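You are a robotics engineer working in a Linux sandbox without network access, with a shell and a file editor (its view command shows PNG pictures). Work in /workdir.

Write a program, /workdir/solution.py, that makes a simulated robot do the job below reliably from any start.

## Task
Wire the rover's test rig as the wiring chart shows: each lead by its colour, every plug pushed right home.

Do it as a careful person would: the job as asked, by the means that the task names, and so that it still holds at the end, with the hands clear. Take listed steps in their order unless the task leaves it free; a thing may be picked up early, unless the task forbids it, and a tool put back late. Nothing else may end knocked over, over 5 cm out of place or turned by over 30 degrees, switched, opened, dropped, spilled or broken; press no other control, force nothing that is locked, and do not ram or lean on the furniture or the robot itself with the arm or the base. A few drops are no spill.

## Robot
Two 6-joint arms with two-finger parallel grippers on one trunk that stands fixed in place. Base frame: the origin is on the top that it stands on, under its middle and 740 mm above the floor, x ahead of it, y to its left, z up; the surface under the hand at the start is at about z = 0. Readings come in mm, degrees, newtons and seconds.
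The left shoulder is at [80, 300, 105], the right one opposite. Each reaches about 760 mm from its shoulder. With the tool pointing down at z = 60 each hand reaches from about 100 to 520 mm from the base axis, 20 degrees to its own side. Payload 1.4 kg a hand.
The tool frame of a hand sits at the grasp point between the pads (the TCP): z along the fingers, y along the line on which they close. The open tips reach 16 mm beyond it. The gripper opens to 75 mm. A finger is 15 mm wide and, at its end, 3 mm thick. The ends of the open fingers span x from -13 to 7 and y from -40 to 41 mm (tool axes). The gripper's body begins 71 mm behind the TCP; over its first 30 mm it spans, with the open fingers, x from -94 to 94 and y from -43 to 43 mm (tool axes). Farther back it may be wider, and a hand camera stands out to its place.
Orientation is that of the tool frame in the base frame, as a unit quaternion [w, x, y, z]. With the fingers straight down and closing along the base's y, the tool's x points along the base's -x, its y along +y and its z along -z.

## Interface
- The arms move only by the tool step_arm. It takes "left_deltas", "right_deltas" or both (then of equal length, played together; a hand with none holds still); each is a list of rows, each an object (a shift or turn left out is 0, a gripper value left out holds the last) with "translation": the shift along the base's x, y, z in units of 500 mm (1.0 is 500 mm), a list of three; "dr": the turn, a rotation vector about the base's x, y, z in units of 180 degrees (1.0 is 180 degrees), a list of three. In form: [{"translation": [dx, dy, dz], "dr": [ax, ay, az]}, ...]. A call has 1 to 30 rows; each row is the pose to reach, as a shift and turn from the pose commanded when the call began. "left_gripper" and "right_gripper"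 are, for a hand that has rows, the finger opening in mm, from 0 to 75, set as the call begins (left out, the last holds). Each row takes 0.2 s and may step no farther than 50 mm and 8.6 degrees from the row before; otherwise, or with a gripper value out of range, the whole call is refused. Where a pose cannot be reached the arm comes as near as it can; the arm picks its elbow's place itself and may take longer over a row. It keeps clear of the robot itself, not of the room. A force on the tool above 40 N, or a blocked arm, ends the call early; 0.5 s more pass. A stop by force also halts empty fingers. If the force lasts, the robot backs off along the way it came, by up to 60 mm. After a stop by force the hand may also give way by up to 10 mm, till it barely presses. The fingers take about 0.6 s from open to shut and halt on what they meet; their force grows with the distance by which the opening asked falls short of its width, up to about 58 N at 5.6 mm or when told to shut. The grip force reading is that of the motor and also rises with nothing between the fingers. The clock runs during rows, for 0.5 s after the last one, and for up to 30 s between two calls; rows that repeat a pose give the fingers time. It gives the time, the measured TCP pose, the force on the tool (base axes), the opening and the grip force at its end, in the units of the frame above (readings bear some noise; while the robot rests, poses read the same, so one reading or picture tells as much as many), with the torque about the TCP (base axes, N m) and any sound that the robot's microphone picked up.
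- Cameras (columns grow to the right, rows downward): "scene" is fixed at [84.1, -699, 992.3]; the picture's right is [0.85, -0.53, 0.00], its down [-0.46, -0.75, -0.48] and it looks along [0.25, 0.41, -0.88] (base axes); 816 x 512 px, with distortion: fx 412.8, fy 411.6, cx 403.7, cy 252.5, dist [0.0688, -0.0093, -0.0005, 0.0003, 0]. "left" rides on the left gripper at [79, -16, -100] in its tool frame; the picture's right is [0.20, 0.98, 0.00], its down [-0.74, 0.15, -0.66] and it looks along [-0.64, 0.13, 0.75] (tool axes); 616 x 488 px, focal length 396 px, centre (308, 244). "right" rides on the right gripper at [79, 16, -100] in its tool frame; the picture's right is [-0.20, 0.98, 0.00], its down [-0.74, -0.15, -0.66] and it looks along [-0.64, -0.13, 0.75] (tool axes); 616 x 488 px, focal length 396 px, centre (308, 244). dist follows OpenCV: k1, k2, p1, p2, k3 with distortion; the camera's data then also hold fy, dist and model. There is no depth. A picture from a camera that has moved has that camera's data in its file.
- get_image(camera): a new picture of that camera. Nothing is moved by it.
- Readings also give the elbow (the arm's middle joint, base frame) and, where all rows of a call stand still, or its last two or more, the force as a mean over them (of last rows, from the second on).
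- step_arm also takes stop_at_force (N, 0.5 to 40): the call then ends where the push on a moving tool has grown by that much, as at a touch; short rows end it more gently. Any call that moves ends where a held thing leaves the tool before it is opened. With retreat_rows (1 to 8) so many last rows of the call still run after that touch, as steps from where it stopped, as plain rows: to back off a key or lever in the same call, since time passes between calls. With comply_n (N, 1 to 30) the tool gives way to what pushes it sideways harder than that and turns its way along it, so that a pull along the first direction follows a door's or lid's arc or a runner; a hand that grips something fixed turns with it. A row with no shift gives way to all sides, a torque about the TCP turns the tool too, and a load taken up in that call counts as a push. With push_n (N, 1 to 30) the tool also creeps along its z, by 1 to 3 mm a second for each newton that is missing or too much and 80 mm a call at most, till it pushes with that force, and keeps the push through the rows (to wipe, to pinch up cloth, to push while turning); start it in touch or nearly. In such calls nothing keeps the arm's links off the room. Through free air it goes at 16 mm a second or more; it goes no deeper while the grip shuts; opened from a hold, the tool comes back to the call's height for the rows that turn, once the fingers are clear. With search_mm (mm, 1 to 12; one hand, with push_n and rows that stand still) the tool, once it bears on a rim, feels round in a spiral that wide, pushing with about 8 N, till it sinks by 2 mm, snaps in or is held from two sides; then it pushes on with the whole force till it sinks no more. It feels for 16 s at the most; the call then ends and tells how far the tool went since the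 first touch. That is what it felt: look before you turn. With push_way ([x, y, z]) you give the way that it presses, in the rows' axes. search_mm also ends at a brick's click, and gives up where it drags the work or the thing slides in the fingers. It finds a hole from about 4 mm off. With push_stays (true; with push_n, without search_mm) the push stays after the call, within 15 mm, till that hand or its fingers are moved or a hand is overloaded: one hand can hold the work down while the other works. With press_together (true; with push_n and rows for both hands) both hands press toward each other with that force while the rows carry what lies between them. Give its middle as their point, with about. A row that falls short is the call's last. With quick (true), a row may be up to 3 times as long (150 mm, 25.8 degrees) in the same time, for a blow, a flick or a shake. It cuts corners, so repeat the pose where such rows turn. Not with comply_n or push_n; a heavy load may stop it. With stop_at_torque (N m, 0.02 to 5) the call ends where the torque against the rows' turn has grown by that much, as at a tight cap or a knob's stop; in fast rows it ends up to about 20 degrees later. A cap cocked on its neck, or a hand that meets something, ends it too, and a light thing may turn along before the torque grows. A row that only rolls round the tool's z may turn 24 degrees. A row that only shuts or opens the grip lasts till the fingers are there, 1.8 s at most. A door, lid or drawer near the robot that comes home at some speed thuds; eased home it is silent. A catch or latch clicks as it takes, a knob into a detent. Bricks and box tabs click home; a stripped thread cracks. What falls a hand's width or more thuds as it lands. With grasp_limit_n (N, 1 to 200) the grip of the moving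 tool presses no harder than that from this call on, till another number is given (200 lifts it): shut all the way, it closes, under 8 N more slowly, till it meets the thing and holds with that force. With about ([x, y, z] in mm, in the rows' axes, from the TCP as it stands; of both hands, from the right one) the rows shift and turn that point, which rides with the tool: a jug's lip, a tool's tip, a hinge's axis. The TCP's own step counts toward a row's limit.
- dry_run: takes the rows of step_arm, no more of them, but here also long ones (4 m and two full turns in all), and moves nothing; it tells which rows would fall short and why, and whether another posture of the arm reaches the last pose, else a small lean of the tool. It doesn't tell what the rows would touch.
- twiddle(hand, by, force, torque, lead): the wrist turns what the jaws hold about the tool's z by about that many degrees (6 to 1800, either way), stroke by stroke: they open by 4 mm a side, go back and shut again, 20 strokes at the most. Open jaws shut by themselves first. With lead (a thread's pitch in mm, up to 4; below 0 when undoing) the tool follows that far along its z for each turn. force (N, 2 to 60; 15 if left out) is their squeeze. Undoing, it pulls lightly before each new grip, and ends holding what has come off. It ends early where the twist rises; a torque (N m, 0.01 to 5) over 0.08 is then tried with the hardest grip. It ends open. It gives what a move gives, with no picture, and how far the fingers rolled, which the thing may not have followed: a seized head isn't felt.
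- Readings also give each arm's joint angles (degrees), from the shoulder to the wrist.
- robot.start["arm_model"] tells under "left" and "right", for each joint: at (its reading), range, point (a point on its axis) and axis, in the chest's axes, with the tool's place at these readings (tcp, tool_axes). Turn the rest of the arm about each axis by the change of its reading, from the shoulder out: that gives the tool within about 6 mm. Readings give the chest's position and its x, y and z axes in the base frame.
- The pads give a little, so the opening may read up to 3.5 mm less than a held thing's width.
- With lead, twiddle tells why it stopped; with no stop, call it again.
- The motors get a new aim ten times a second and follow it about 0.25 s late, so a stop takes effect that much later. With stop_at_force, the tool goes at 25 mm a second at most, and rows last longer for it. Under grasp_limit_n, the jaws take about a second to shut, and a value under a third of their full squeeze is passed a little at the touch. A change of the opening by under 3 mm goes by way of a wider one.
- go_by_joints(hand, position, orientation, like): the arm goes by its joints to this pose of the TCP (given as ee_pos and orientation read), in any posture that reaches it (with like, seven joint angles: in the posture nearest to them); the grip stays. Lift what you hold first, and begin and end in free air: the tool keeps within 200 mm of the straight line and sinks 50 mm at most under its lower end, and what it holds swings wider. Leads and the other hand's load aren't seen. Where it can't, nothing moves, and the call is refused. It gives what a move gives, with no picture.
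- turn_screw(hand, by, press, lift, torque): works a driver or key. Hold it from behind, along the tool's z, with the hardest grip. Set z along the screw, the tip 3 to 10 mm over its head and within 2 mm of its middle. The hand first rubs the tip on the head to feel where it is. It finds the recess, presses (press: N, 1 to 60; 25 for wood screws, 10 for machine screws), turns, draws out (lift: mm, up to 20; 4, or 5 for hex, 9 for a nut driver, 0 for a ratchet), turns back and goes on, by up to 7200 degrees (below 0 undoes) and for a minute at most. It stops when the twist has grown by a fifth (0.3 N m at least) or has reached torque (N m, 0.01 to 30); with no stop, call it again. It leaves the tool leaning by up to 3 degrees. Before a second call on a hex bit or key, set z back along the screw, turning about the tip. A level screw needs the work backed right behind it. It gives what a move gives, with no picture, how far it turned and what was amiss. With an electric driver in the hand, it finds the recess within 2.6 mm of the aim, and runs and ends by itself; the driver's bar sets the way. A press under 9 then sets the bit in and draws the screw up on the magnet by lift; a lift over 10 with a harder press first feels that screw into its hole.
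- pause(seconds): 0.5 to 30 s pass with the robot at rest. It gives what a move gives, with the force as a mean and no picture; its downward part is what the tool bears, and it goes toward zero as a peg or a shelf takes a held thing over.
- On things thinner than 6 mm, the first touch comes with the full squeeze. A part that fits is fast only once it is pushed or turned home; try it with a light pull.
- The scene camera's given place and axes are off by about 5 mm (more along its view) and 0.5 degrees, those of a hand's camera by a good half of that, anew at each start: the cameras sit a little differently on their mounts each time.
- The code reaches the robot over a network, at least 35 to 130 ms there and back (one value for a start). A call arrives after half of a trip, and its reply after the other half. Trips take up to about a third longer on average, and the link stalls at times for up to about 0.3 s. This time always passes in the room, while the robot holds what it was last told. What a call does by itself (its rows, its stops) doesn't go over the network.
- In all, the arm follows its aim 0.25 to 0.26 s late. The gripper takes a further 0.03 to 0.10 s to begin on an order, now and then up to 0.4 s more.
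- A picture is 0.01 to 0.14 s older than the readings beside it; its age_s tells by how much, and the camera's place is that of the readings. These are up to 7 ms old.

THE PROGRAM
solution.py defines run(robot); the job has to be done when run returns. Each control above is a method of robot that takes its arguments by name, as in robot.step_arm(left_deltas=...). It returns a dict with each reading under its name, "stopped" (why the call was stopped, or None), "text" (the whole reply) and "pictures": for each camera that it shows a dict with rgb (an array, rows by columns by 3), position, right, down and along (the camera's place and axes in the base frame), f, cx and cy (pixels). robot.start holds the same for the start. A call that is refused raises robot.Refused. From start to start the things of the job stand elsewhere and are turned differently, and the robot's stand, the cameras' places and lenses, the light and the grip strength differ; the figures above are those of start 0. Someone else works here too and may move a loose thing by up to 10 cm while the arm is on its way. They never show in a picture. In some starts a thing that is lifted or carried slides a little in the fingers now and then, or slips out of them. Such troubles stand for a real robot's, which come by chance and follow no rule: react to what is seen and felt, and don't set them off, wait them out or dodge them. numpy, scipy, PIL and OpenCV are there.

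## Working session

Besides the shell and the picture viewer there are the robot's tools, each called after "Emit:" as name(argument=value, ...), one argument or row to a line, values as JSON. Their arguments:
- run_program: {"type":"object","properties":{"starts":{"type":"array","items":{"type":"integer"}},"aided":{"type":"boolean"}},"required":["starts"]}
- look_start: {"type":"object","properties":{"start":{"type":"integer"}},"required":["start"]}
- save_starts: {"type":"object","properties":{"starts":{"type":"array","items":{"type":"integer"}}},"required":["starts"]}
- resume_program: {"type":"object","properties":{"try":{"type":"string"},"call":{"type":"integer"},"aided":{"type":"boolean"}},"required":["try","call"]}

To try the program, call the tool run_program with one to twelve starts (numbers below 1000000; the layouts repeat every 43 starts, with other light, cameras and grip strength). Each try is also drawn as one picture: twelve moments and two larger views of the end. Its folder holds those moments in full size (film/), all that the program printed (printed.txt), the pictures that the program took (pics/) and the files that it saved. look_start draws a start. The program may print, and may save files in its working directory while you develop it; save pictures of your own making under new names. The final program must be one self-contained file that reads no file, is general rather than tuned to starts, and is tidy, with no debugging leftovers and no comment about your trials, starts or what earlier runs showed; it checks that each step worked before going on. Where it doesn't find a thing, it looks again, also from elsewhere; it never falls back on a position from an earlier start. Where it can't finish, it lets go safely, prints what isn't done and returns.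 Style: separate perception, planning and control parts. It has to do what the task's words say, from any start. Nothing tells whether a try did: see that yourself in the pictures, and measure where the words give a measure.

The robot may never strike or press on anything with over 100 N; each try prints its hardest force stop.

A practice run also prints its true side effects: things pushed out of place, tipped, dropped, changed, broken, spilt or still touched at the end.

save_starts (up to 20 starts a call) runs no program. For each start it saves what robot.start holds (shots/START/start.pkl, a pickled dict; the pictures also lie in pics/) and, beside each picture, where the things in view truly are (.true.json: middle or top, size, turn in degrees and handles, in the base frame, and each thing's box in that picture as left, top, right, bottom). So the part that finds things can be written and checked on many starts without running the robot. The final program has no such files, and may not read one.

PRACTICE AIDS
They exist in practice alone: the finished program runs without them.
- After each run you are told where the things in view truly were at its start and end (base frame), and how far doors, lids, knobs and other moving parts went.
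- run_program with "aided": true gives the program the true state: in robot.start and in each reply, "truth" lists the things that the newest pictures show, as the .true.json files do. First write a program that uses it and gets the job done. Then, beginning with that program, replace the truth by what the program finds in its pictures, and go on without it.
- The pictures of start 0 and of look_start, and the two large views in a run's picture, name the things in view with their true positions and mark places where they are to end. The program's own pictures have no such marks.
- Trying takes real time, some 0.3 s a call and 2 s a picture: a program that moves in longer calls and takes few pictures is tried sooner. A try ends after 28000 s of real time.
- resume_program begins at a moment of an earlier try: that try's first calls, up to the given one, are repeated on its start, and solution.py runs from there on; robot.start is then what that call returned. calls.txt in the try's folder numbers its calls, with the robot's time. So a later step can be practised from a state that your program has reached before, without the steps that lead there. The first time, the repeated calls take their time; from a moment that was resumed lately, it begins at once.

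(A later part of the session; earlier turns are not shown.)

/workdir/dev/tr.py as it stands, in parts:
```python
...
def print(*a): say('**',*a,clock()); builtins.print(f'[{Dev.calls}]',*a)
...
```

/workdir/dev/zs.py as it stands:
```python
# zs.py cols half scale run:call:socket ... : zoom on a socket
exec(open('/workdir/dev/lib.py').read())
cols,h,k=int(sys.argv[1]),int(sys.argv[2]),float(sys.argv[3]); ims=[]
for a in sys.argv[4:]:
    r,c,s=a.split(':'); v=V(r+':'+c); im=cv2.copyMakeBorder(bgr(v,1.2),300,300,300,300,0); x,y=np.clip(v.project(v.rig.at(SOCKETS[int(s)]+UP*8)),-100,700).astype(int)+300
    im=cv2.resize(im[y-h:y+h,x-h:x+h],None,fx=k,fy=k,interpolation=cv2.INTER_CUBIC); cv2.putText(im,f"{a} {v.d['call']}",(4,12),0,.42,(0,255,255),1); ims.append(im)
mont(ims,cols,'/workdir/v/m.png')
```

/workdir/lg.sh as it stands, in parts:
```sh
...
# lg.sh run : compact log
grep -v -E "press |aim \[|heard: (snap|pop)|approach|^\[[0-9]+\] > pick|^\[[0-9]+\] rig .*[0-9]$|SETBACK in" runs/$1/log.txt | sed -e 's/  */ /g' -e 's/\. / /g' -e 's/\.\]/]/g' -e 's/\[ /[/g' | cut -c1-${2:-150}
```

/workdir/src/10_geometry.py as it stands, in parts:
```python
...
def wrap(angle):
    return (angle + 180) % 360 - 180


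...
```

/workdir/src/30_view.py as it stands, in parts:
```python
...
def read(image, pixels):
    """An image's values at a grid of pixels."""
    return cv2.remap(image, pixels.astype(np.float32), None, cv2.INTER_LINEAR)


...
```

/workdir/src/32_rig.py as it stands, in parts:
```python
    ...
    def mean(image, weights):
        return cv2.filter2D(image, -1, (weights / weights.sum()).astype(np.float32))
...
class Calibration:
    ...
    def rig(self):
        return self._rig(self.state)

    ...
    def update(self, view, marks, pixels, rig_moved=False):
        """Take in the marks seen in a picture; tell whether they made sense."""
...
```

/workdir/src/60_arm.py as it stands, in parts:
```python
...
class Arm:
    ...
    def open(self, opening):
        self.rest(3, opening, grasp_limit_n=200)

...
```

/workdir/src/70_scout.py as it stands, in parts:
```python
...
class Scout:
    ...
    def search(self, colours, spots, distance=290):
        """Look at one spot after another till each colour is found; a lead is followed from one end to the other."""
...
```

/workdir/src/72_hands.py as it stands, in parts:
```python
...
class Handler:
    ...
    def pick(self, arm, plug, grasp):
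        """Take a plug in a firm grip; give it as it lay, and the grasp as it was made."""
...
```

```bash
cd /workdir; for s in 17 26 12 3 16 6 13 22; do echo == $s; grep -E "PUSH|lay_out |AUDIT|\*\*" runs/044_start$s/log.txt | sed -e 's/  */ /g' -e 's/slant.*sc//' | cut -c1-140 | head -22; done | head -170
```

```text
== 17
[54] > lay_out left L(A end [-282. 14.] land [-337. 73.]) 335
[113] PUSH True yellow A  0.98 t186 w350 c35
[182] PUSH True yellow TILT SENSOR  0.94 t287 w562 c45
[219] > lay_out left L(RANGE SENSOR end [-268. 26.] land [-340. 65.]) 335
[281] PUSH True green RANGE SENSOR  0.91 t447 w844 c57
[391] PUSH True green D  0.90 t605 w1153 c74
[403] ** Trying again: the fingers did not close on the white plug alone. t625 w1181 c76
[427] > lay_out left L(LIGHT STRIP end [276. 88.] land [333. 146.]) 335
[482] PUSH True white LIGHT STRIP  0.95 t747 w1407 c83
[563] PUSH True white C  0.93 t861 w1673 c90
[600] > lay_out left L(LEFT MOTOR end [-335. 26.] land [-407. 66.]) 335
[658] PUSH True red LEFT MOTOR  0.92 t1010 w1954 c99
[877] PUSH True red B  0.90 t1335 w2919 c115
[894] > lay_out left L(E end [282. 6.] land [340. 63.]) 335
[950] PUSH True blue E  0.91 t1446 w3165 c121
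[1032] PUSH True blue RIGHT MOTOR  0.98 t1565 w3407 c127
[1044] AUDIT {0: 1.25, 7: 0.5, 6: 1.75, 3: 0.0, 8: -1.25, 2: 0.25, 5: 0.0, 1: -0.25, 4: 0.5, 9: 0.25} true y0.0 y0.0 r0.0 w0.0 w0.0 g3.0 g0.
[1261] AUDIT {0: 1.25, 7: 0.25, 6: 3.5, 3: 0.0, 8: 1.0, 2: 0.0, 5: 0.0, 1: 0.0, 4: 0.0, 9: 0.0} true y0.0 y0.0 r0.0 w0.0 w0.0 g3.0 g0.0 b0.0
[1324] PUSH True green RANGE SENSOR  0.59 t1992 w4161 c151
[1336] AUDIT {0: 1.0, 7: 0.25, 3: 0.0, 8: 0.5, 2: 0.0, 5: 0.0, 1: -0.25, 4: 0.0, 9: 0.0, 6: 0.5} true y0.0 y0.0 r0.0 w0.0 w0.0 g0.0 g0.0 b0.
[1386] AUDIT {0: 1.0, 7: 0.0, 8: 0.5, 2: 0.0, 5: 0.0, 1: 0.0, 4: 0.0, 9: 0.0, 3: -0.25, 6: 0.5} true y0.0 y0.0 r0.0 w0.0 w0.0 g0.0 g0.0 b0.0
[1386] ** Every lead is wired as the chart shows. t2086 w4291 c161
== 26
[76] > lay_out left L(A end [-282. 5.] land [-340. 62.]) 335
[133] PUSH True yellow A  0.95 t218 w406 c38
[207] PUSH True yellow TILT SENSOR  0.94 t326 w634 c48
[240] > lay_out left L(RANGE SENSOR end [-266. 19.] land [-340. 55.]) 335
[310] PUSH True green RANGE SENSOR  0.80 t500 w993 c62
[384] PUSH True green D  0.80 t604 w1240 c72
[400] > lay_out left L(LIGHT STRIP end [266. 19.] land [340. 56.]) 335
[457] PUSH True white LIGHT STRIP  0.96 t713 w1468 c77
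[531] PUSH True white C  0.92 t824 w1736 c86
[568] > lay_out left L(LEFT MOTOR end [-321. -10.] land [-398. 13.]) 335
[626] PUSH True red LEFT MOTOR  0.81 t974 w2003 c94
[746] PUSH True red B  0.72 t1150 w2480 c111
[797] > lay_out left L(E end [281. -21.] land [345. 30.]) 335
[859] PUSH True blue E  0.80 t1325 w2903 c119
[959] PUSH True blue RIGHT MOTOR  0.91 t1475 w3174 c127
[969] AUDIT {0: 1.75, 7: 0.25, 6: 0.25, 3: 0.0, 8: 1.5, 2: 0.75, 5: 1.25, 1: 1.0, 4: 0.0, 9: -0.25} true y0.0 y1.0 r0.0 r1.0 w0.0 w0.0 g0.0 
[1177] AUDIT {0: 1.25, 7: 0.5, 6: 0.25, 3: 0.5, 8: 0.25, 2: 0.75, 5: 0.5, 1: 1.0, 4: 0.5, 9: -0.25} true y0.0 y0.0 r0.0 r0.0 w0.0 w0.0 g0.0 
[1177] ** Every lead is wired as the chart shows. t1793 w3846 c147
== 12
[75] > lay_out right L(A end [-282. 11.] land [-338. 69.]) 335
[127] PUSH True yellow A  0.94 t223 w372 c35
[194] PUSH True yellow TILT SENSOR  0.98 t324 w558 c45
[230] > lay_out right L(RANGE SENSOR end [-266. 19.] land [-340. 56.]) 335
[295] PUSH True green RANGE SENSOR  0.84 t485 w847 c58
[367] PUSH True green D  0.85 t593 w1089 c68
[405] > lay_out right L(LIGHT STRIP end [267. 22.] land [340. 60.]) 335
[461] PUSH True white LIGHT STRIP  1.00 t750 w1347 c78
[534] PUSH True white C  0.96 t859 w1600 c85
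[548] > lay_out right L(LEFT MOTOR end [-333. 20.] land [-406. 57.]) 335
[609] PUSH True red LEFT MOTOR  0.94 t982 w1832 c91
[672] ** Trying again: the red plug slipped out of the fingers. t1078 w2005 c97
[746] PUSH True red B  0.89 t1191 w2270 c107
[785] > lay_out right L(RIGHT MOTOR end [320. -11.] land [398. 13.]) 335
[838] PUSH True blue RIGHT MOTOR  0.85 t1341 w2533 c116
[907] PUSH True blue E  0.86 t1441 w2790 c123
[921] AUDIT {0: 0.0, 7: 0.0, 6: 0.25, 3: 1.0, 8: 0.5, 2: 0.25, 5: 0.0, 1: 0.25, 9: -0.25, 4: 0.5} true y0.0 y0.0 r0.0 r0.0 w0.0 w0.0 g0.0 g0
[1132] AUDIT {0: 0.25, 7: 0.0, 6: 0.25, 3: 0.5, 8: 0.25, 2: 0.5, 5: 0.0, 1: 0.0, 9: -0.25, 4: 0.5} true y0.0 y0.0 r0.0 r0.0 w0.0 w0.0 g0.0 g
[1132] ** Every lead is wired as the chart shows. t1769 w3566 c145
== 3
[75] > lay_out right L(A end [-279. -33.] land [-347. 14.]) 335
[132] PUSH True yellow A  0.96 t217 w359 c36
[223] PUSH True yellow TILT SENSOR  0.96 t354 w605 c48
[254] > lay_out right L(RANGE SENSOR end [-265. 14.] land [-339. 48.]) 335
[311] PUSH True green RANGE SENSOR  0.94 t491 w892 c60
[386] PUSH True green D  0.90 t603 w1156 c71
[421] > lay_out right L(LIGHT STRIP end [275. 64.] land [339. 116.]) 335
[440] ** Trying again: the white plug slipped out of the fingers. t696 w1295 c76
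[459] > lay_out right L(LIGHT STRIP end [275. 65.] land [339. 116.]) 335
[517] PUSH True white LIGHT STRIP  0.96 t812 w1524 c82
[614] ** Trying again: the white plug sits badly in the fingers. t947 w1830 c89
[691] PUSH True white C  0.97 t1066 w2076 c102
[708] > lay_out right L(LEFT MOTOR end [-283. -64.] land [-360. -71.]) 335
[771] PUSH True red LEFT MOTOR  0.93 t1186 w2297 c109
[850] PUSH True red B  0.90 t1305 w2562 c120
[936] PUSH True red B  0.79 t1422 w2908 c126
[973] > lay_out right L(RIGHT MOTOR end [342. 90.] land [399. 148.]) 335
[1024] PUSH True blue RIGHT MOTOR  0.95 t1558 w3148 c134
[1100] PUSH True blue E  0.91 t1671 w3446 c143
[1193] PUSH True blue E  0.65 t1806 w3751 c150
[1225] AUDIT {0: 0.25, 7: 0.25, 6: 0.0, 3: 0.75, 8: 1.5, 2: 0.5, 5: 0.0, 1: 0.0, 9: 0.5, 4: 1.75} true y0.0 y0.0 r0.0 r0.0 w0.0 w1.0 g0.0 g0
[1460] AUDIT {0: 0.25, 7: 0.0, 6: 0.0, 3: 0.5, 8: 0.0, 2: 0.25, 5: 0.0, 1: 0.5, 9: 0.25, 4: 1.0} true y0.0 y0.0 r0.0 r0.0 w0.0 w0.0 g0.0 g0.
== 16
[72] > lay_out right L(A end [-281. 23.] land [-334. 84.]) 335
[120] PUSH True yellow A  0.99 t193 w330 c32
[212] PUSH True yellow TILT SENSOR  0.88 t322 w576 c44
[228] > lay_out right L(RANGE SENSOR end [-270. 31.] land [-341. 72.]) 335
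[286] PUSH True green RANGE SENSOR  0.81 t438 w816 c53
[357] PUSH True green D  0.79 t538 w1064 c64
[393] > lay_out right L(LIGHT STRIP end [273. 46.] land [341. 92.]) 335
[418] ** Trying again: the white plug slipped out of the fingers. t640 w1241 c71
[425] ** Trying again: neither arm reaches the white lead. t654 w1256 c73
[443] > lay_out right L(LIGHT STRIP end [273. 46.] land [341. 92.]) 335
[497] PUSH True white LIGHT STRIP  0.93 t759 w1468 c79
[576] PUSH True white C  0.95 t873 w1752 c86
[591] > lay_out right L(LEFT MOTOR end [-324. -3.] land [-401. 25.]) 335
[613] ** Trying again: the red plug slipped out of the fingers. t934 w1862 c90
[634] > lay_out right L(LEFT MOTOR end [-336. 31.] land [-407. 72.]) 335
[693] PUSH True red LEFT MOTOR  0.94 t1053 w2069 c97
[867] PUSH True red B  0.78 t1336 w2883 c110
[874] ** Trying again: the blue plug is not where it was seen. t1347 w2908 c112
[905] > lay_out right L(RIGHT MOTOR end [330. 11.] land [404. 44.]) 335
[955] PUSH True blue RIGHT MOTOR  0.91 t1471 w3122 c118
[1031] PUSH True blue E  0.89 t1574 w3402 c125
[1109] PUSH True blue E  0.67 t1670 w3689 c131
== 6
[57] > lay_out left L(A end [-281. 20.] land [-335. 80.]) 335
[120] PUSH True yellow A  0.92 t213 w360 c37
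[138] > lay_out left L(A end [-259. 97.] land [-292. 165.]) 255
[178] PUSH True yellow A  0.73 t309 w544 c44
[249] PUSH True yellow TILT SENSOR  0.95 t418 w777 c55
[307] > lay_out left L(RANGE SENSOR end [-269. 27.] land [-341. 67.]) 335
[362] PUSH True green RANGE SENSOR  0.77 t604 w1122 c69
[505] PUSH True green D  0.56 t824 w1650 c79
[520] ** Trying again: the fingers did not close on the white plug alone. t848 w1684 c82
[540] ** Trying again: the fingers did not close on the white plug alone. t884 w1721 c86
[581] > lay_out left L(LIGHT STRIP end [273. 49.] land [341. 96.]) 335
[753] PUSH True white LIGHT STRIP  0.89 t1222 w2290 c105
[846] PUSH True white C  0.92 t1364 w2604 c113
[884] > lay_out left L(LEFT MOTOR end [-335. 27.] land [-407. 66.]) 335
[949] PUSH True red LEFT MOTOR  0.77 t1530 w2904 c120
[1059] PUSH True red B  0.67 t1700 w3342 c128
[1113] > lay_out left L(E end [282. 6.] land [340. 63.]) 335
[1214] PUSH True blue E  0.74 t1942 w3771 c138
[1366] PUSH True blue RIGHT MOTOR  0.63 t2166 w4040 c146
[1380] AUDIT {0: 0.25, 7: 0.5, 6: 0.25, 3: -0.25, 8: 0.5, 2: 0.25, 5: 0.0, 1: 2.5, 4: -0.25, 9: -0.25} true y0.0 y0.0 r3.0 r0.0 w0.0 w0.0 g0
[1600] AUDIT {0: 0.5, 7: 0.25, 6: 0.25, 3: 0.0, 8: 0.5, 2: 0.25, 5: -0.25, 1: 2.75, 4: -0.25, 9: -0.25} true y0.0 y0.0 r3.0 r0.0 w0.0 w0.0 g
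[1677] PUSH True red B  0.62 t2628 w4849 c172
== 13
[71] > lay_out right L(A end [-281. 17.] land [-336. 77.]) 335
[139] PUSH True yellow A  0.88 t223 w400 c39
[237] PUSH True yellow TILT SENSOR  0.93 t360 w681 c51
[273] > lay_out right L(RANGE SENSOR end [-268. 26.] land [-340. 65.]) 335
[334] PUSH True green RANGE SENSOR  0.93 t508 w968 c64
[375] ** Trying again: the green plug slipped out of the fingers. t570 w1108 c68
[432] ** Trying again: the green plug slipped out of the fingers. t663 w1283 c81
[522] PUSH True green D  0.89 t797 w1594 c94
[561] > lay_out right L(LIGHT STRIP end [265. 16.] land [339. 51.]) 335
[619] PUSH True white LIGHT STRIP  0.97 t944 w1859 c103
[691] PUSH True white C  0.80 t1043 w2121 c112
[779] PUSH True white C  0.76 t1153 w2411 c118
[832] > lay_out right L(LEFT MOTOR end [-322. -7.] land [-399. 18.]) 335
[885] PUSH True red LEFT MOTOR  0.92 t1310 w2732 c127
[971] PUSH True red B  0.96 t1435 w3017 c134
[1064] PUSH True red B  0.77 t1555 w3382 c141
[1100] > lay_out right L(E end [282. 7.] land [339. 64.]) 335
[1161] PUSH True blue E  0.93 t1701 w3662 c149
[1249] PUSH True blue RIGHT MOTOR  0.85 t1819 w3868 c156
[1263] AUDIT {0: -0.75, 7: 0.0, 6: -1.25, 3: 0.25, 8: 0.25, 2: 0.25, 5: 0.0, 1: 2.25, 4: -0.25, 9: 0.0} true y0.0 y0.0 r3.0 r0.0 w0.0 w0.0 g
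[1469] AUDIT {0: -0.25, 7: 0.25, 6: 0.0, 3: -0.25, 8: 2.5, 2: 0.25, 5: 0.0, 1: 2.25, 4: -0.25, 9: -0.25} true y0.0 y0.0 r3.0 r0.0 w0.0 w0.0 
[1514] ** Trying again: the white plug sits badly in the fingers. t2192 w4521 c181
== 22
[80] > lay_out right L(A end [-281. -15.] land [-344. 37.]) 335
[137] PUSH True yellow A  0.91 t221 w375 c39
[213] PUSH True yellow TILT SENSOR  0.78 t332 w590 c48
[230] > lay_out right L(RANGE SENSOR end [-270. 30.] land [-341. 71.]) 335
[287] PUSH True green RANGE SENSOR  0.77 t450 w827 c59
[355] PUSH True green D  0.71 t548 w1047 c69
[394] > lay_out right L(LIGHT STRIP end [264. 12.] land [339. 45.]) 335
[448] PUSH True white LIGHT STRIP  0.96 t689 w1306 c78
[536] PUSH True white C  0.72 t814 w1639 c86
[622] PUSH True white C  0.72 t925 w1987 c94
[700] PUSH True white C  0.69 t1023 w2277 c101
[757] > lay_out right L(LEFT MOTOR end [-324. -4.] land [-401. 23.]) 335
[809] PUSH True red LEFT MOTOR  0.89 t1176 w2557 c110
[890] PUSH True red B  0.76 t1292 w2827 c117
[950] > lay_out right L(E end [278. 41.] land [326. 105.]) 335
```

View /workdir/runs/044_start17/film.png

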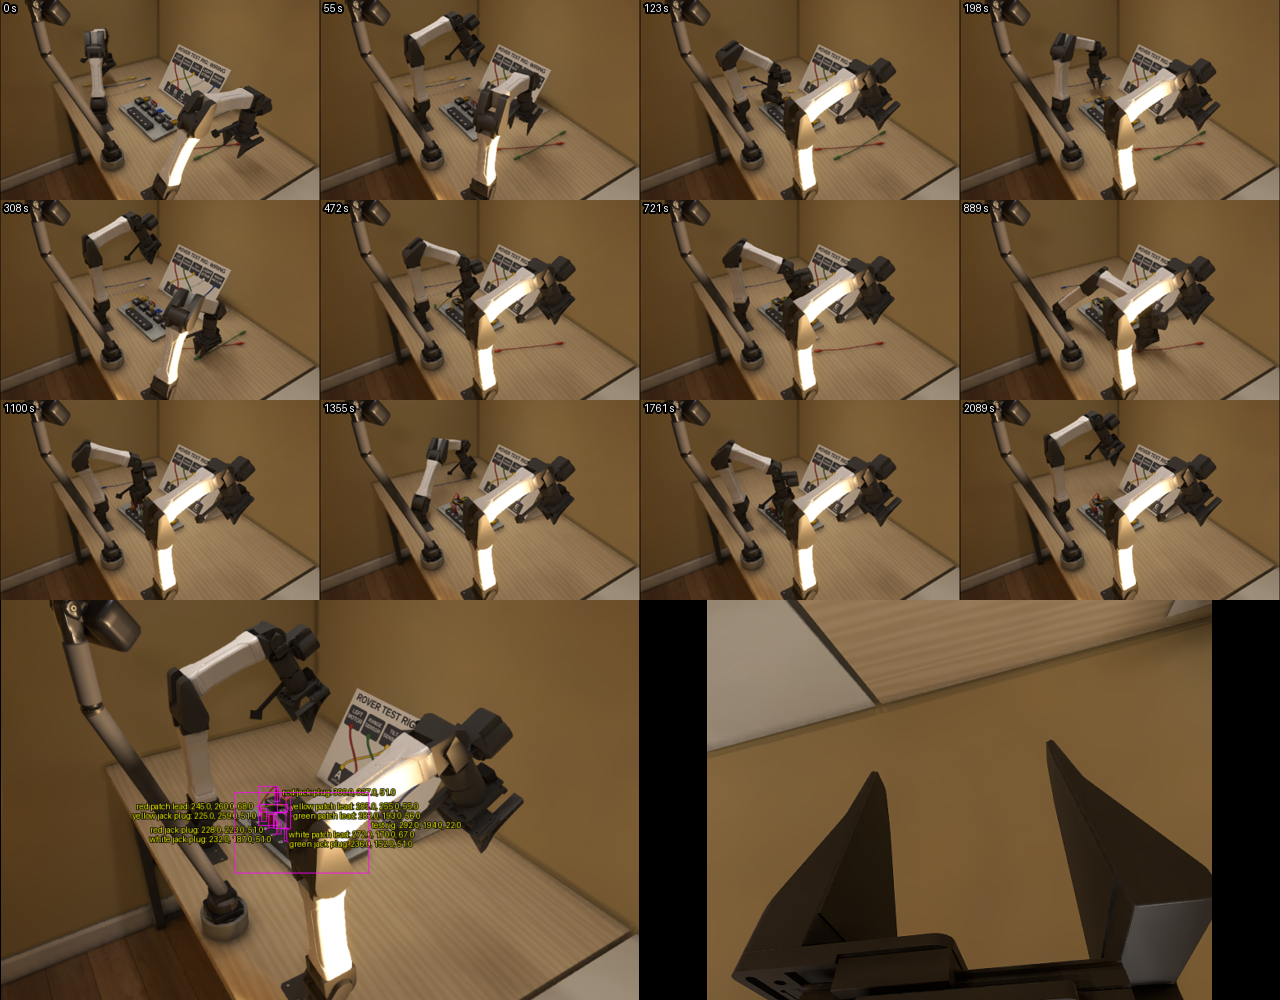

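```bash
cd /workdir; OMP_NUM_THREADS=1 python3 dev/zs.py 3 150 1.6 44/17:1382:2 44/26:1173:2 44/12:1128:2 44/3:1221:2 44/6:1376:2 44/13:1259:2
```

```text
(no output)
```

View /workdir/v/m.png

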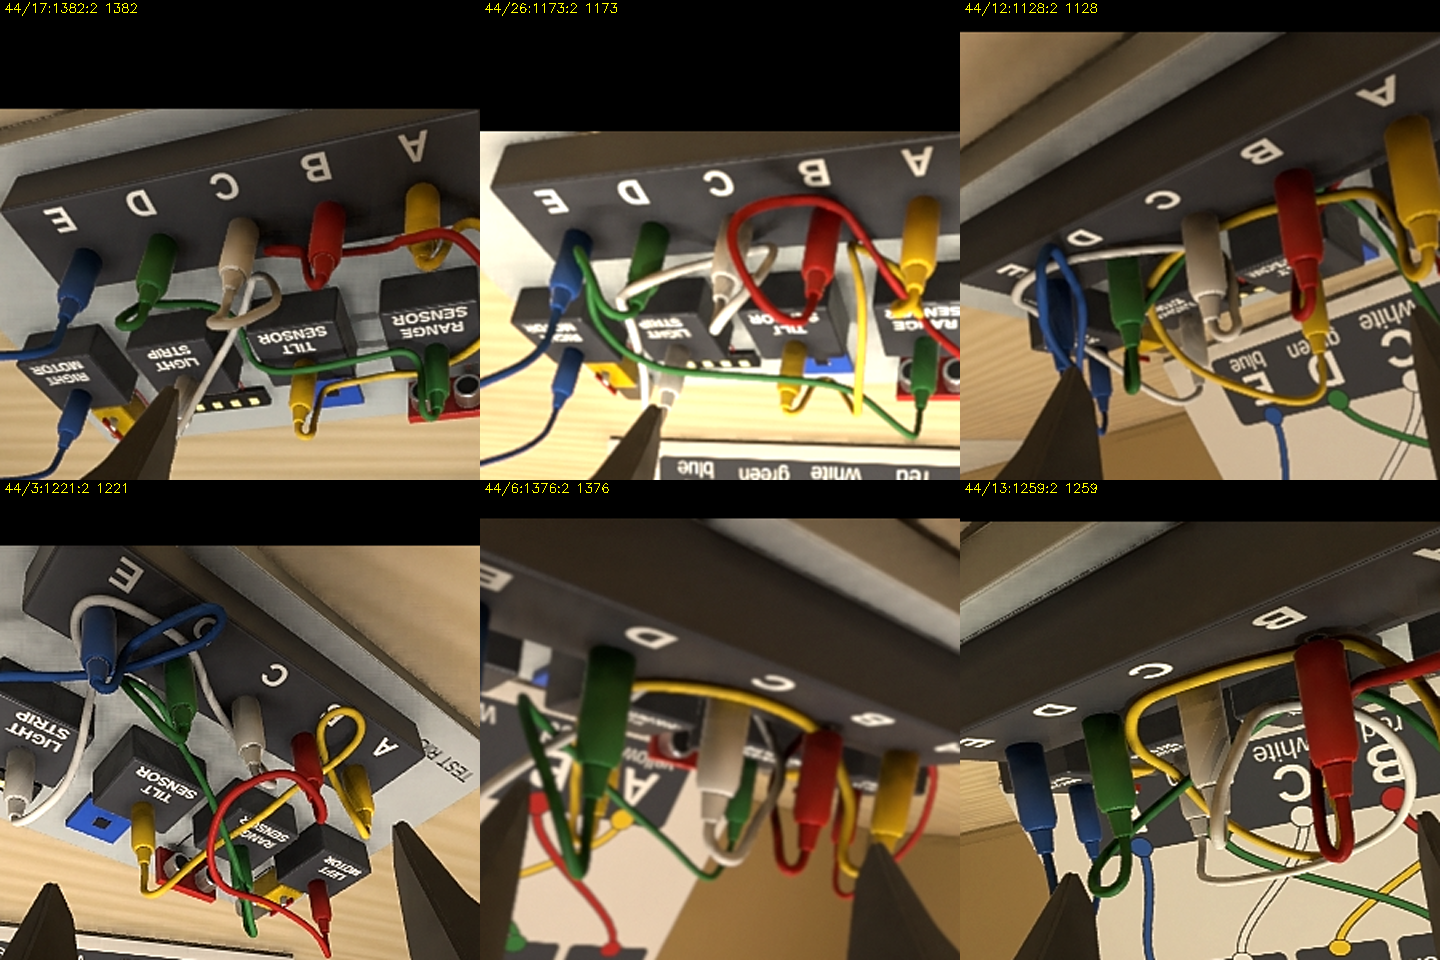

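```bash
cd /workdir; cat > dev/tw.py <<'E'
exec(open('/workdir/dev/lib.py').read())
d=pickle.load(open('/workdir/runs/044_start17/views/1382.pkl','rb'))
for t in d['truth']: print({k:v for k,v in t.items() if k!='box'})
E
OMP_NUM_THREADS=1 python3 dev/tw.py | cut -c1-260; for r in runs/04[1-3]_*; do echo -n "$r: "; grep -E "PUSH True" $r/log.txt | sed -E 's/^\[([0-9]+)\] +PUSH True ([a-z])[a-z]* ([A-Z]{1,2})[A-Z ]* slant.*/\1\2\3/' | tr '\n' ' '; ls $r/views | wc -l; done
```

```text
{'name': 'yellow patch lead', 'centre': [285.0, 255.0, 55.0], 'corners': [[225.0, 259.0, 74.0], [314.0, 196.0, 78.0], [321.0, 255.0, 42.0], [266.0, 299.0, 48.0]], 'top_z': 84.0}
{'name': 'yellow jack plug', 'centre': [314.0, 196.0, 51.0], 'size': [12.0, 12.0, 50.0], 'yaw': 54.0, 'tilt': 0, 'foot_top_z': [26.0, 76.0]}
{'name': 'yellow jack plug', 'centre': [225.0, 259.0, 51.0], 'size': [12.0, 12.0, 50.0], 'yaw': -74.0, 'tilt': 0, 'foot_top_z': [26.0, 76.0]}
{'name': 'red patch lead', 'centre': [245.0, 260.0, 68.0], 'corners': [[234.0, 199.0, 52.0], [236.0, 197.0, 49.0], [300.0, 327.0, 78.0], [296.0, 326.0, 85.0]], 'top_z': 88.0}
{'name': 'red jack plug', 'centre': [300.0, 327.0, 51.0], 'size': [12.0, 12.0, 50.0], 'yaw': 115.0, 'tilt': 0, 'foot_top_z': [26.0, 76.0]}
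{'name': 'red jack plug', 'centre': [228.0, 223.0, 51.0], 'size': [12.0, 12.0, 50.0], 'yaw': -101.0, 'tilt': 0, 'foot_top_z': [26.0, 76.0]}
{'name': 'white patch lead', 'centre': [272.0, 170.0, 67.0], 'corners': [[225.0, 190.0, 101.0], [321.0, 130.0, 91.0], [321.0, 130.0, 91.0], [237.0, 204.0, 79.0]], 'top_z': 101.0}
{'name': 'white jack plug', 'centre': [232.0, 187.0, 51.0], 'size': [12.0, 12.0, 50.0], 'yaw': 50.0, 'tilt': 0, 'foot_top_z': [26.0, 76.0]}
{'name': 'white jack plug', 'centre': [321.0, 130.0, 51.0], 'size': [12.0, 12.0, 50.0], 'yaw': -99.0, 'tilt': 0, 'foot_top_z': [26.0, 76.0]}
{'name': 'green patch lead', 'centre': [283.0, 193.0, 56.0], 'corners': [[234.0, 144.0, 86.0], [234.0, 144.0, 86.0], [308.0, 262.0, 78.0], [308.0, 262.0, 74.0]], 'top_z': 89.0}
{'name': 'green jack plug', 'centre': [307.0, 262.0, 51.0], 'size': [12.0, 12.0, 50.0], 'yaw': 74.0, 'tilt': 1, 'foot_top_z': [26.0, 76.0]}
{'name': 'green jack plug', 'centre': [236.0, 152.0, 51.0], 'size': [12.0, 12.0, 50.0], 'yaw': -55.0, 'tilt': 0, 'foot_top_z': [26.0, 76.0]}
{'name': 'blue patch lead', 'centre': [259.0, 64.0, 115.0], 'corners': [[219.0, 60.0, 132.0], [275.0, 27.0, 128.0], [328.0, 64.0, 78.0], [239.0, 116.0, 91.0]], 'top_z': 139.0}
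{'name': 'blue jack plug', 'centre': [327.0, 65.0, 51.0], 'size': [12.0, 12.0, 50.0], 'yaw': 54.0, 'tilt': 0, 'foot_top_z': [26.0, 76.0]}
{'name': 'blue jack plug', 'centre': [240.0, 116.0, 51.0], 'size': [12.0, 12.0, 50.0], 'yaw': -92.0, 'tilt': 0, 'foot_top_z': [26.0, 76.0]}
{'name': 'test rig', 'centre': [292.0, 194.0, 22.0], 'size': [340.0, 200.0, 43.0], 'yaw': -84.0, 'tilt': 0, 'foot_top_z': [0.0, 43.0]}
runs/042_start0: 109gD 181gD 297gD 370gD 420gD 506wLI 599wC 94
runs/042_start1: 134gRA 253gRA 375wLI 67
runs/042_start10: 128gRA 272gD 362wLI 455wC 546yA 96
runs/042_start11: 115gD 161gD 261gRA 68
runs/042_start2: 103gD 173gRA 297wC 372wC 72
runs/042_start3: 114gD 191gRA 291wC 362wLI 70
runs/042_start4: 123gD 228gD 375gRA 510wLI 584wC 715yA 813yTI 943rLE 1024rB 1142bRI 1219bE 145
runs/042_start5: 51
runs/042_start6: 125gRA 192gD 284wLI 351wC 426yA 497yA 557yA 614yA 676yA 732yA 830yTI 929rLE 1157rB 145
runs/042_start7: 112gD 167gD 229gD 71
runs/042_start8: 15
runs/042_start9: 23
runs/043_start12: 129gRA 201gD 309wLI 387wC 479yA 549yTI 624yTI 787rLE 864rB 957bRI 1145bRI 1270bE 168
runs/043_start13: 149gRA 225gD 520wLI 589wC 690yA 924yTI 136
runs/043_start14: 109gRA 184gD 271wLI 343wC 427yA 510yTI 616rLE 694rB 795bRI 877bE 115
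runs/043_start15: 130gRA 199gD 273wLI 352wC 420yA 516yA 605yTI 694rLE 782rLE 216
runs/043_start16: 131gRA 300gD 404wLI 493wC 611yA 750yTI 857rLE 935rB 1034bRI 1117bE 167
runs/043_start17: 136gRA 208gD 282wLI 350wC 441yA 509yA 721rLE 993bE 1151bRI 1265yTI 1360rLE 200
runs/043_start18: 149gRA 304gD 496wLI 598yA 691yTI 755rLE 829rB 936bRI 1077bE 1288wC 179
runs/043_start19: 120gRA 185gD 302wLI 391wC 493yA 551yTI 626rLE 701rB 799bRI 868bE 129
runs/043_start20: 148gRA 223gD 323wLI 436wC 538yA 693yA 875rLE 958rB 1097bRI 1171bE 1320yA 1438yTI 185
runs/043_start21: 135gRA 211gD 345wLI 419wC 511yA 612yTI 684rLE 835rB 943bRI 1018bE 137
runs/043_start22: 132gRA 199gD 280wLI 367wC 459yA 533yTI 638rLE 737rB 858bE 1159bRI 1259yTI 1344yTI 1490yTI 1561yTI 1696yTI 1772yTI 1927yTI 2000yTI 278
runs/043_start26: 127gRA 204gD 276wLI 568yA 640yTI 747rLE 134
```

```bash
cd /workdir; cat > dev/tw.py <<'E'
import glob,pickle,re,numpy as np,sys
NAMES=("A","B","C","D","E","LEFT MOTOR","RANGE SENSOR","TILT SENSOR","LIGHT STRIP","RIGHT MOTOR")
S=np.array([[(i-2)*p,r] for p,r in((36,0),(66,82)) for i in range(5)],float)
hd=lambda v:np.degrees(np.arctan2(v[1],v[0])); wrap=lambda a:(a+180)%360-180
rows=[]
for run in sorted(glob.glob('runs/04[2-4]_*')):
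    L=open(run+'/log.txt').read().splitlines(); fs=sorted(glob.glob(run+'/views/*.pkl')); seated={}; pick=None; turn=0; done=set(); rigyaw=None
    for l in L:
        m=re.search(r'\] rig .*\] (-?\d+)',l)
        if m: rigyaw=float(m[1])
        m=re.search(r'< pick \[(\w+)\[.*rig\[ *(-?[\d.]+) +(-?[\d.]+)\] y(-?\d+)',l)
        if m: pick=(m[1],np.array([float(m[2]),float(m[3])]),float(m[4]))
        m=re.search(r'approach.*turn (-?\d+)',l)
        if m: turn=float(m[1])
        m=re.search(r'^\[(\d+)\] +PUSH True (\w+) ([A-Z ]+) slant',l)
        if m:
            c,col,k=int(m[1]),m[2],NAMES.index(m[3])
            if col not in seated or seated[col]==k: seated[col]=k; continue
            if col in done: continue
            done.add(col); a=seated[col]
            he=(hd(pick[1]-S[a])+90)%360-90; ch=hd(S[k]-S[a]); 
            if a>=5: ch=ch%360 if he>90 else ch%360-360
            T=2*ch-he-90-turn
            info=[]
            for f in fs:
                if int(f[-8:-4])>c+14:
                    t=[t for t in pickle.load(open(f,'rb'))['truth'] if t['name']==col+' patch lead']
                    if t: info.append((int(t[0]['centre'][2]),int(t[0]['top_z'])))
                    if len(info)>=5: break
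            rows.append((col,NAMES[a][:5],round(T),run[5:],round(he),turn,info[-1:] ))
for r in sorted(rows): print(*r)
E
OMP_NUM_THREADS=1 python3 dev/tw.py | awk '{k=$1" "$2; $1="";$2=""; a[k]=a[k]" |"$3" "$(NF-1)$NF} END{for(k in a) print k, a[k]}' | tr -d '[]()' | sort
```

```text
blue E  |-9 46,93 |-1 124,156 |12 122,160 |15 113,133 |19 118,145 |20 127,162 |22 127,162 |24 124,158
blue RIGHT  |-369 77,108 |-359 62,87 |-350 79,96 |-349 80,115 |-346 70,104 |-321 83,104 |-320 69,87 |-320 97,136 |-318 -0.0 |-316 70,101 |-314 78,102 |-305 -15.0
green D  |-42 111,134 |-41 120,143 |-41 105,120 |185 96,123 |229 123,156
green RANGE  |-85 84,100 |324 86,111 |330 90,111 |332 84,108 |335 80,95 |338 87,109 |339 84,106 |341 85,104 |341 96,120 |344 80,102 |346 82,96 |346 82,104 |348 87,107 |348 87,101 |349 80,103 |350 83,105 |352 86,108 |352 82,106 |354 80,105 |356 96,117 |356 6,10 |357 81,97 |358 79,100 |366 88,109
red LEFT  |-122 87,104 |288 78,100 |297 103,121 |325 80,102 |331 91,114 |332 71,97 |332 69,95 |336 91,115 |338 83,103 |338 86,115 |338 82,125 |341 87,120 |342 88,110 |342 90,121 |344 85,108 |345 94,105 |349 69,93 |351 95,131 |366 56,94 |368 78,100
white C  |-222 119,157
white LIGHT  |-378 77,96 |-360 82,96 |-350 63,90 |-346 86,119 |-342 86,126 |-339 85,111 |-338 77,98 |-336 106,125 |-331 81,108 |-329 93,111 |-328 72,98 |-327 93,106 |-327 87,111 |-327 68,100 |-326 100,128 |-325 79,97 |-324 72,97 |-323 83,108 |-323 118,139 |-322 86,107 |-321 65,93 |-320 94,123 |-320 88,107 |-319 91,124 |-315 82,106 |-274 95,116
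yellow A  |-229 65,80 |-193 69,100 |-191 106,135 |-181 105,128 |-181 75,102 |-179 73,100 |-177 133,173 |-172 120,155 |-171 74,104 |-170 110,140 |-168 112,147 |-166 111,144 |-165 101,117 |-165 73,101 |-164 100,123 |-164 125,169 |-162 90,119 |-161 0.0 |-161 96,121 |-159 66,94 |-158 129,174 |-132 83,96 |-130 106,118 |-129 88,107 |-117 86,109
```

```bash
cd /workdir; cat > dev/tw2.py <<'E'
import glob,pickle,numpy as np,sys
for run in ('044_start12','044_start26'):
  for col in ('yellow','green'):
    last=None; out=[]
    for f in sorted(glob.glob(f'runs/{run}/views/*.pkl')):
        T=pickle.load(open(f,'rb'))['truth']; rig=[t for t in T if t['name']=='test rig']
        p=sorted([(t['centre'][0],t['yaw'],t['centre'][2]) for t in T if t['name']==col+' jack plug' and 50<t['centre'][2]<56 and t['tilt']<3])
        if len(p)==2 and rig:
            s=[int(x[1]-rig[0]['yaw']) for x in p]
            if last is None or max(abs(np.array(s)-last))>3: out.append(f'{f[-8:-4]}:{s}'); last=np.array(s)
    print(run,col,*out)
E
OMP_NUM_THREADS=1 python3 dev/tw2.py
```

```text
044_start12 yellow 0197:[155, 78]
044_start12 green 0370:[152, 10]
044_start26 yellow 0210:[11, 168] 0862:[12, 164] 1009:[14, 157]
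044_start26 green 0387:[60, 173] 0862:[56, 176] 1050:[52, 177]
```

```bash
cd /workdir; python3 - <<'E'
s=open('dev/tw.py').read()
s=s.replace("""                    if t: info.append((int(t[0]['centre'][2]),int(t[0]['top_z'])))
""","""                    TT=pickle.load(open(f,'rb'))['truth']; p=[x for x in TT if x['name']==col+' jack plug' and 50<x['centre'][2]<56]
                    if t and len(p)==2: info.append((int(wrap(p[0]['yaw']+p[1]['yaw']-2*hd(np.subtract(p[0]['centre'],p[1]['centre'])))),int(t[0]['centre'][2])))
""").replace("if len(info)>=5","if len(info)>=2")
open('dev/tw.py','w').write(s)
E
OMP_NUM_THREADS=1 python3 dev/tw.py | awk '{k=$1" "$2; $1="";$2=""; a[k]=a[k]" |"$3" "$(NF-1)$NF} END{for(k in a) print k, a[k]}' | tr -d '[]()' | sort; cat dev/p2.py
```

```text
blue E  |-9 15.0 |-1 43,124 |12 12,122 |15 19,113 |19 17,118 |20 68,127 |22 50,127 |24 51,124
blue RIGHT  |-369 102,77 |-359 0,71 |-350 42,78 |-349 93,61 |-346 52,70 |-321 0.0 |-320 36,71 |-320 26,74 |-318 -0.0 |-316 76,70 |-314 35,78 |-305 -15.0
green D  |-42 -124,111 |-41 -30,120 |-41 -49,105 |185 165,96 |229 -109,123
green RANGE  |-85 -102,86 |324 -113,86 |330 -88,90 |332 -69,84 |335 -49,80 |338 -65,89 |339 -68,84 |341 -79,85 |341 -44,96 |344 -82,83 |346 -68,82 |346 -119,81 |348 -51,88 |348 -65,88 |349 174,81 |350 -119,84 |352 -97,85 |352 -82,82 |354 164,80 |356 -65,96 |356 -0.0 |357 -69,81 |358 -105,67 |366 -64,88
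red LEFT  |-122 -50,87 |288 -92,78 |297 26,91 |325 -113,80 |331 -88,91 |332 -177,71 |332 -162,69 |336 -96,91 |338 -123,83 |338 -109,86 |338 -97,63 |341 -77,87 |342 -90,88 |342 -112,89 |344 -78,85 |345 80,94 |349 -78,69 |351 -65,95 |366 -104,56 |368 -98,78
white C  |-222 113,119
white LIGHT  |-378 -8,77 |-360 41,82 |-350 65,63 |-346 54,73 |-342 99,86 |-339 18,70 |-338 40,77 |-336 175,106 |-331 89,81 |-329 75,93 |-328 8,72 |-327 -64,92 |-327 22,87 |-327 38,85 |-326 22,100 |-325 72,79 |-324 72,72 |-323 57,83 |-323 32,103 |-322 28,86 |-321 146,65 |-320 89,94 |-320 21,88 |-319 162,69 |-315 131,82 |-274 70,95
yellow A  |-229 77,65 |-193 -152,112 |-191 99,106 |-181 65,105 |-181 152,75 |-179 136,123 |-177 103,120 |-172 118,120 |-171 103,75 |-170 122,110 |-168 145,112 |-166 144,111 |-165 142,101 |-165 153,73 |-164 -144,100 |-164 102,125 |-162 83,101 |-161 0.0 |-161 119,96 |-159 123,66 |-158 97,129 |-132 -107,83 |-130 81,114 |-129 97,88 |-117 73,108
exec(open('/workdir/dev/lib.py').read())
WIRING=dict(yellow=(0,7),white=(2,8),green=(3,6),red=(1,5),blue=(4,9))
RIGS=pickle.load(open('/workdir/dev/rigs.pkl','rb'))
for s in (15,17,26):
    l=[l for l in open(f'/workdir/runs/043_start{s}/log.txt') if '] rig [' in l][0]; a=l.split('rig [')[1]; p=[float(x) for x in a.split(']')[0].split()]; RIGS[s]=(p[0],p[1],float(a.split(']')[1].split()[0]))
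MOUNT={'right':V('43/12:85').mount,'left':V('43/15:85').mount}
for s in sys.argv[1:]:
    x,y,yaw=RIGS[abs(int(s))]
    if s[0]=='-': y,yaw=-y,-180-yaw
    cal=Calibration(); cal.guess_rig(Pose(vec(x,y,0),rot_z(yaw))); room=Room(cal); P=Planner(room); W='right' if y<0 else 'left'
    room.chart=room.likely_chart; out=[]; mount=MOUNT[W]
    I=lambda p:','.join('%d'%x for x in cal.rig.local(p)[:2].round())
    S=lambda sw: sw and f"{I(sw.corner)}/{round(wrap(sw.yaw-yaw))}/{sw.last_tilt}"
    for c,ss in WIRING.items():
        t=time.time(); L=P.layout(W,c,ss); t=time.time()-t
        if L is None: out.append(c+' None'); room.seated.update({k:c for k in ss}); continue
        ups=[P.upright(W,mount,Plug(c,GRIP_POINT,rot_y(a)@UP),L.socket) is not None for a in (0,15,30)]
        s0=P.swivel(W,-61,L,False)
        room.seated[L.socket]=c; g=P.grasp(W,L.free_end,True); sw=g and P.swivel(W,g.slant(L.free_end),L,True); o=[k for k in ss if k!=L.socket][0]
        ups+=[P.upright(W,mount,Plug(c,GRIP_POINT,rot_y(a)@UP),o) is not None for a in (0,15,30)]; room.seated[o]=c
        out.append(f"{c[0]}{L.socket} ({I(L.free_end.middle)}) t{g and g.tilt} {S(s0)} {S(sw)} {'' if all(ups) else ''.join('01'[u] for u in ups)} {t:.0f}s".replace("'",''))
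    print(s,W[0],'foot',I(FOOT[W]),' | '.join(out),flush=True)
```

```bash
cd /workdir; cat > dev/sw2.py <<'E'
import glob,re,numpy as np,sys
rows=[]
for run in sorted(glob.glob('runs/04[34]_*')):
    L=open(run+'/log.txt').read().splitlines(); cur=None; pick=None; first=False
    for l in L:
        m=re.search(r'< pick \[(\w+)\[.* d(-?\d+) s[\d.]+ G\(\w+ t(-?\d+)',l)
        if m: pick=(m[1],int(m[2]),int(m[3])); first=False; n=0
        if '> lay_out' in l: first=True
        m=re.search(r'^\[(\d+)\] +swivel S\(\[(.*?)\] y(-?\d+) a(-?\d+) t(\d+)',l)
        if m: n+=1; cur=dict(run=run[5:],call=int(m[1]),first=first,col=pick[0],dip=pick[1],tilt=pick[2],face=[round(float(x)) for x in m[2].split()],a=int(m[4]),lt=int(m[5]),n=n); rows.append(cur)
        m=re.search(r'^\[(\d+)\] +sits (\w+) slant (\S+) s (\S+) x (\S+) y (\S+) sc (\S+)',l)
        if m and cur and 'res' not in cur: cur.update(res=m[2],slant=float(m[3]),s=float(m[4]),x=float(m[5]),sc=float(m[7]),calls=int(m[1])-cur['call'])
        m=re.search(r'^\[(\d+)\].*slipped',l)
        if m and cur and 'res' not in cur: cur.update(res='SLIP',calls=int(m[1])-cur['call'])
R=[r for r in rows if 'res' in r and r['n']==1]
def st(name,f):
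    a=[r for r in R if f(r)]; g=[r for r in a if r['res']!='SLIP' and r['sc']>.6]
    if g: print('%-22s n %3d slip %2d bad %2d  x %.1f±%.1f s %.1f±%.1f slant %.0f±%.0f calls %.0f'%(name,len(a),sum(r['res']=='SLIP' for r in a),sum(r['res']=='False' for r in a),*[f([r[k] for r in g]) for k in('x','s','slant') for f in(np.mean,np.std)],np.mean([r['calls'] for r in g])))
for b in('043','044'):
  for fi in(True,False): st(f'{b} first={fi}',lambda r:r['first']==fi and r['run'][:3]==b)
for lt in sorted({r['lt'] for r in R}): st(f'last tilt {lt}',lambda r:r['lt']==lt)
for t in sorted({r['tilt'] for r in R}): st(f'pick tilt {t}',lambda r:r['tilt']==t)
for lo,hi in((-99,5),(5,18),(18,30),(30,99)): st(f'dip {lo}-{hi}',lambda r:lo<=r['dip']<hi and not r['first'])
for v in sorted({r['face'][1] for r in R}): st(f'face v {v}',lambda r:r['face'][1]==v)
for r in R:
    if r['res']=='SLIP': print(*r.values())
E
python3 dev/sw2.py
```

```text
043 first=True         n  58 slip  0 bad  3  x 8.3±1.7 s 13.6±3.0 slant 6±6 calls 22
043 first=False        n  59 slip  1 bad  4  x 7.9±2.0 s 12.9±3.3 slant 6±6 calls 22
044 first=True         n  61 slip  5 bad  0  x 9.5±2.2 s 14.9±2.9 slant 14±8 calls 23
044 first=False        n  62 slip  7 bad  3  x 8.1±2.4 s 14.8±2.9 slant 12±6 calls 23
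last tilt 21           n   1 slip  0 bad  0  x 7.1±0.0 s 7.2±0.0 slant -3±0 calls 26
last tilt 29           n  22 slip  0 bad  1  x 7.7±2.0 s 13.3±2.4 slant 5±5 calls 22
last tilt 30           n 122 slip 12 bad  3  x 8.8±2.4 s 14.9±2.8 slant 13±7 calls 23
last tilt 34           n  95 slip  1 bad  6  x 8.2±1.8 s 13.2±3.3 slant 6±7 calls 22
pick tilt 0            n   1 slip  0 bad  0  x 8.2±0.0 s 20.0±0.0 slant 14±0 calls 22
pick tilt 7            n  11 slip  1 bad  2  x 8.2±1.7 s 10.7±4.4 slant 3±8 calls 23
pick tilt 14           n  41 slip  1 bad  3  x 7.5±1.9 s 13.1±3.1 slant 7±6 calls 23
pick tilt 22           n  46 slip  4 bad  2  x 8.1±2.5 s 14.5±2.5 slant 10±7 calls 23
pick tilt 28           n 139 slip  7 bad  3  x 8.8±2.1 s 14.3±3.0 slant 10±7 calls 22
pick tilt 34           n   2 slip  0 bad  0  x 9.0±1.2 s 16.4±0.4 slant 17±2 calls 21
dip -99-5              n  53 slip  4 bad  1  x 8.6±2.2 s 14.6±2.7 slant 10±7 calls 23
dip 5-18               n  40 slip  1 bad  5  x 7.6±1.9 s 13.1±4.0 slant 7±7 calls 23
dip 18-30              n  27 slip  2 bad  1  x 7.3±2.4 s 13.3±2.3 slant 8±4 calls 22
face v -41             n 108 slip  8 bad  2  x 8.0±1.9 s 14.0±3.2 slant 8±7 calls 22
face v -28             n  61 slip  3 bad  3  x 9.7±2.1 s 13.6±3.7 slant 11±9 calls 23
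face v -20             n  11 slip  0 bad  1  x 6.7±2.3 s 16.0±1.4 slant 9±2 calls 24
face v 10              n  60 slip  2 bad  4  x 8.3±2.0 s 14.2±2.3 slant 9±5 calls 22
043_start20 1247 False yellow 37 7 [-150, -41, 0] -46 34 1 SLIP 23
044_start12 651 False red 0 28 [-150, -41, 0] -62 30 1 SLIP 21
044_start13 353 False green -1 28 [-36, -28, 18] -61 30 1 SLIP 22
044_start13 408 False green 0 28 [-36, -28, 18] -61 30 1 SLIP 24
044_start15 542 True red 0 28 [-36, -28, 18] -61 30 1 SLIP 19
044_start16 396 True white 0 22 [170, 10, 0] -68 30 1 SLIP 22
044_start16 594 True red -1 28 [-150, -41, 0] -63 30 1 SLIP 19
044_start19 322 False green 20 22 [-120, -41, 0] -48 30 1 SLIP 17
044_start22 1501 False white 9 22 [120, -41, 0] -59 30 1 SLIP 13
044_start3 424 True white -1 28 [170, 10, 0] -63 30 1 SLIP 16
044_start37 86 True yellow -1 28 [-150, -41, 0] -63 30 1 SLIP 14
044_start37 403 False green 4 22 [-120, -41, 0] -64 30 1 SLIP 22
044_start37 832 False white 18 14 [120, -41, 0] -58 30 1 SLIP 25
```

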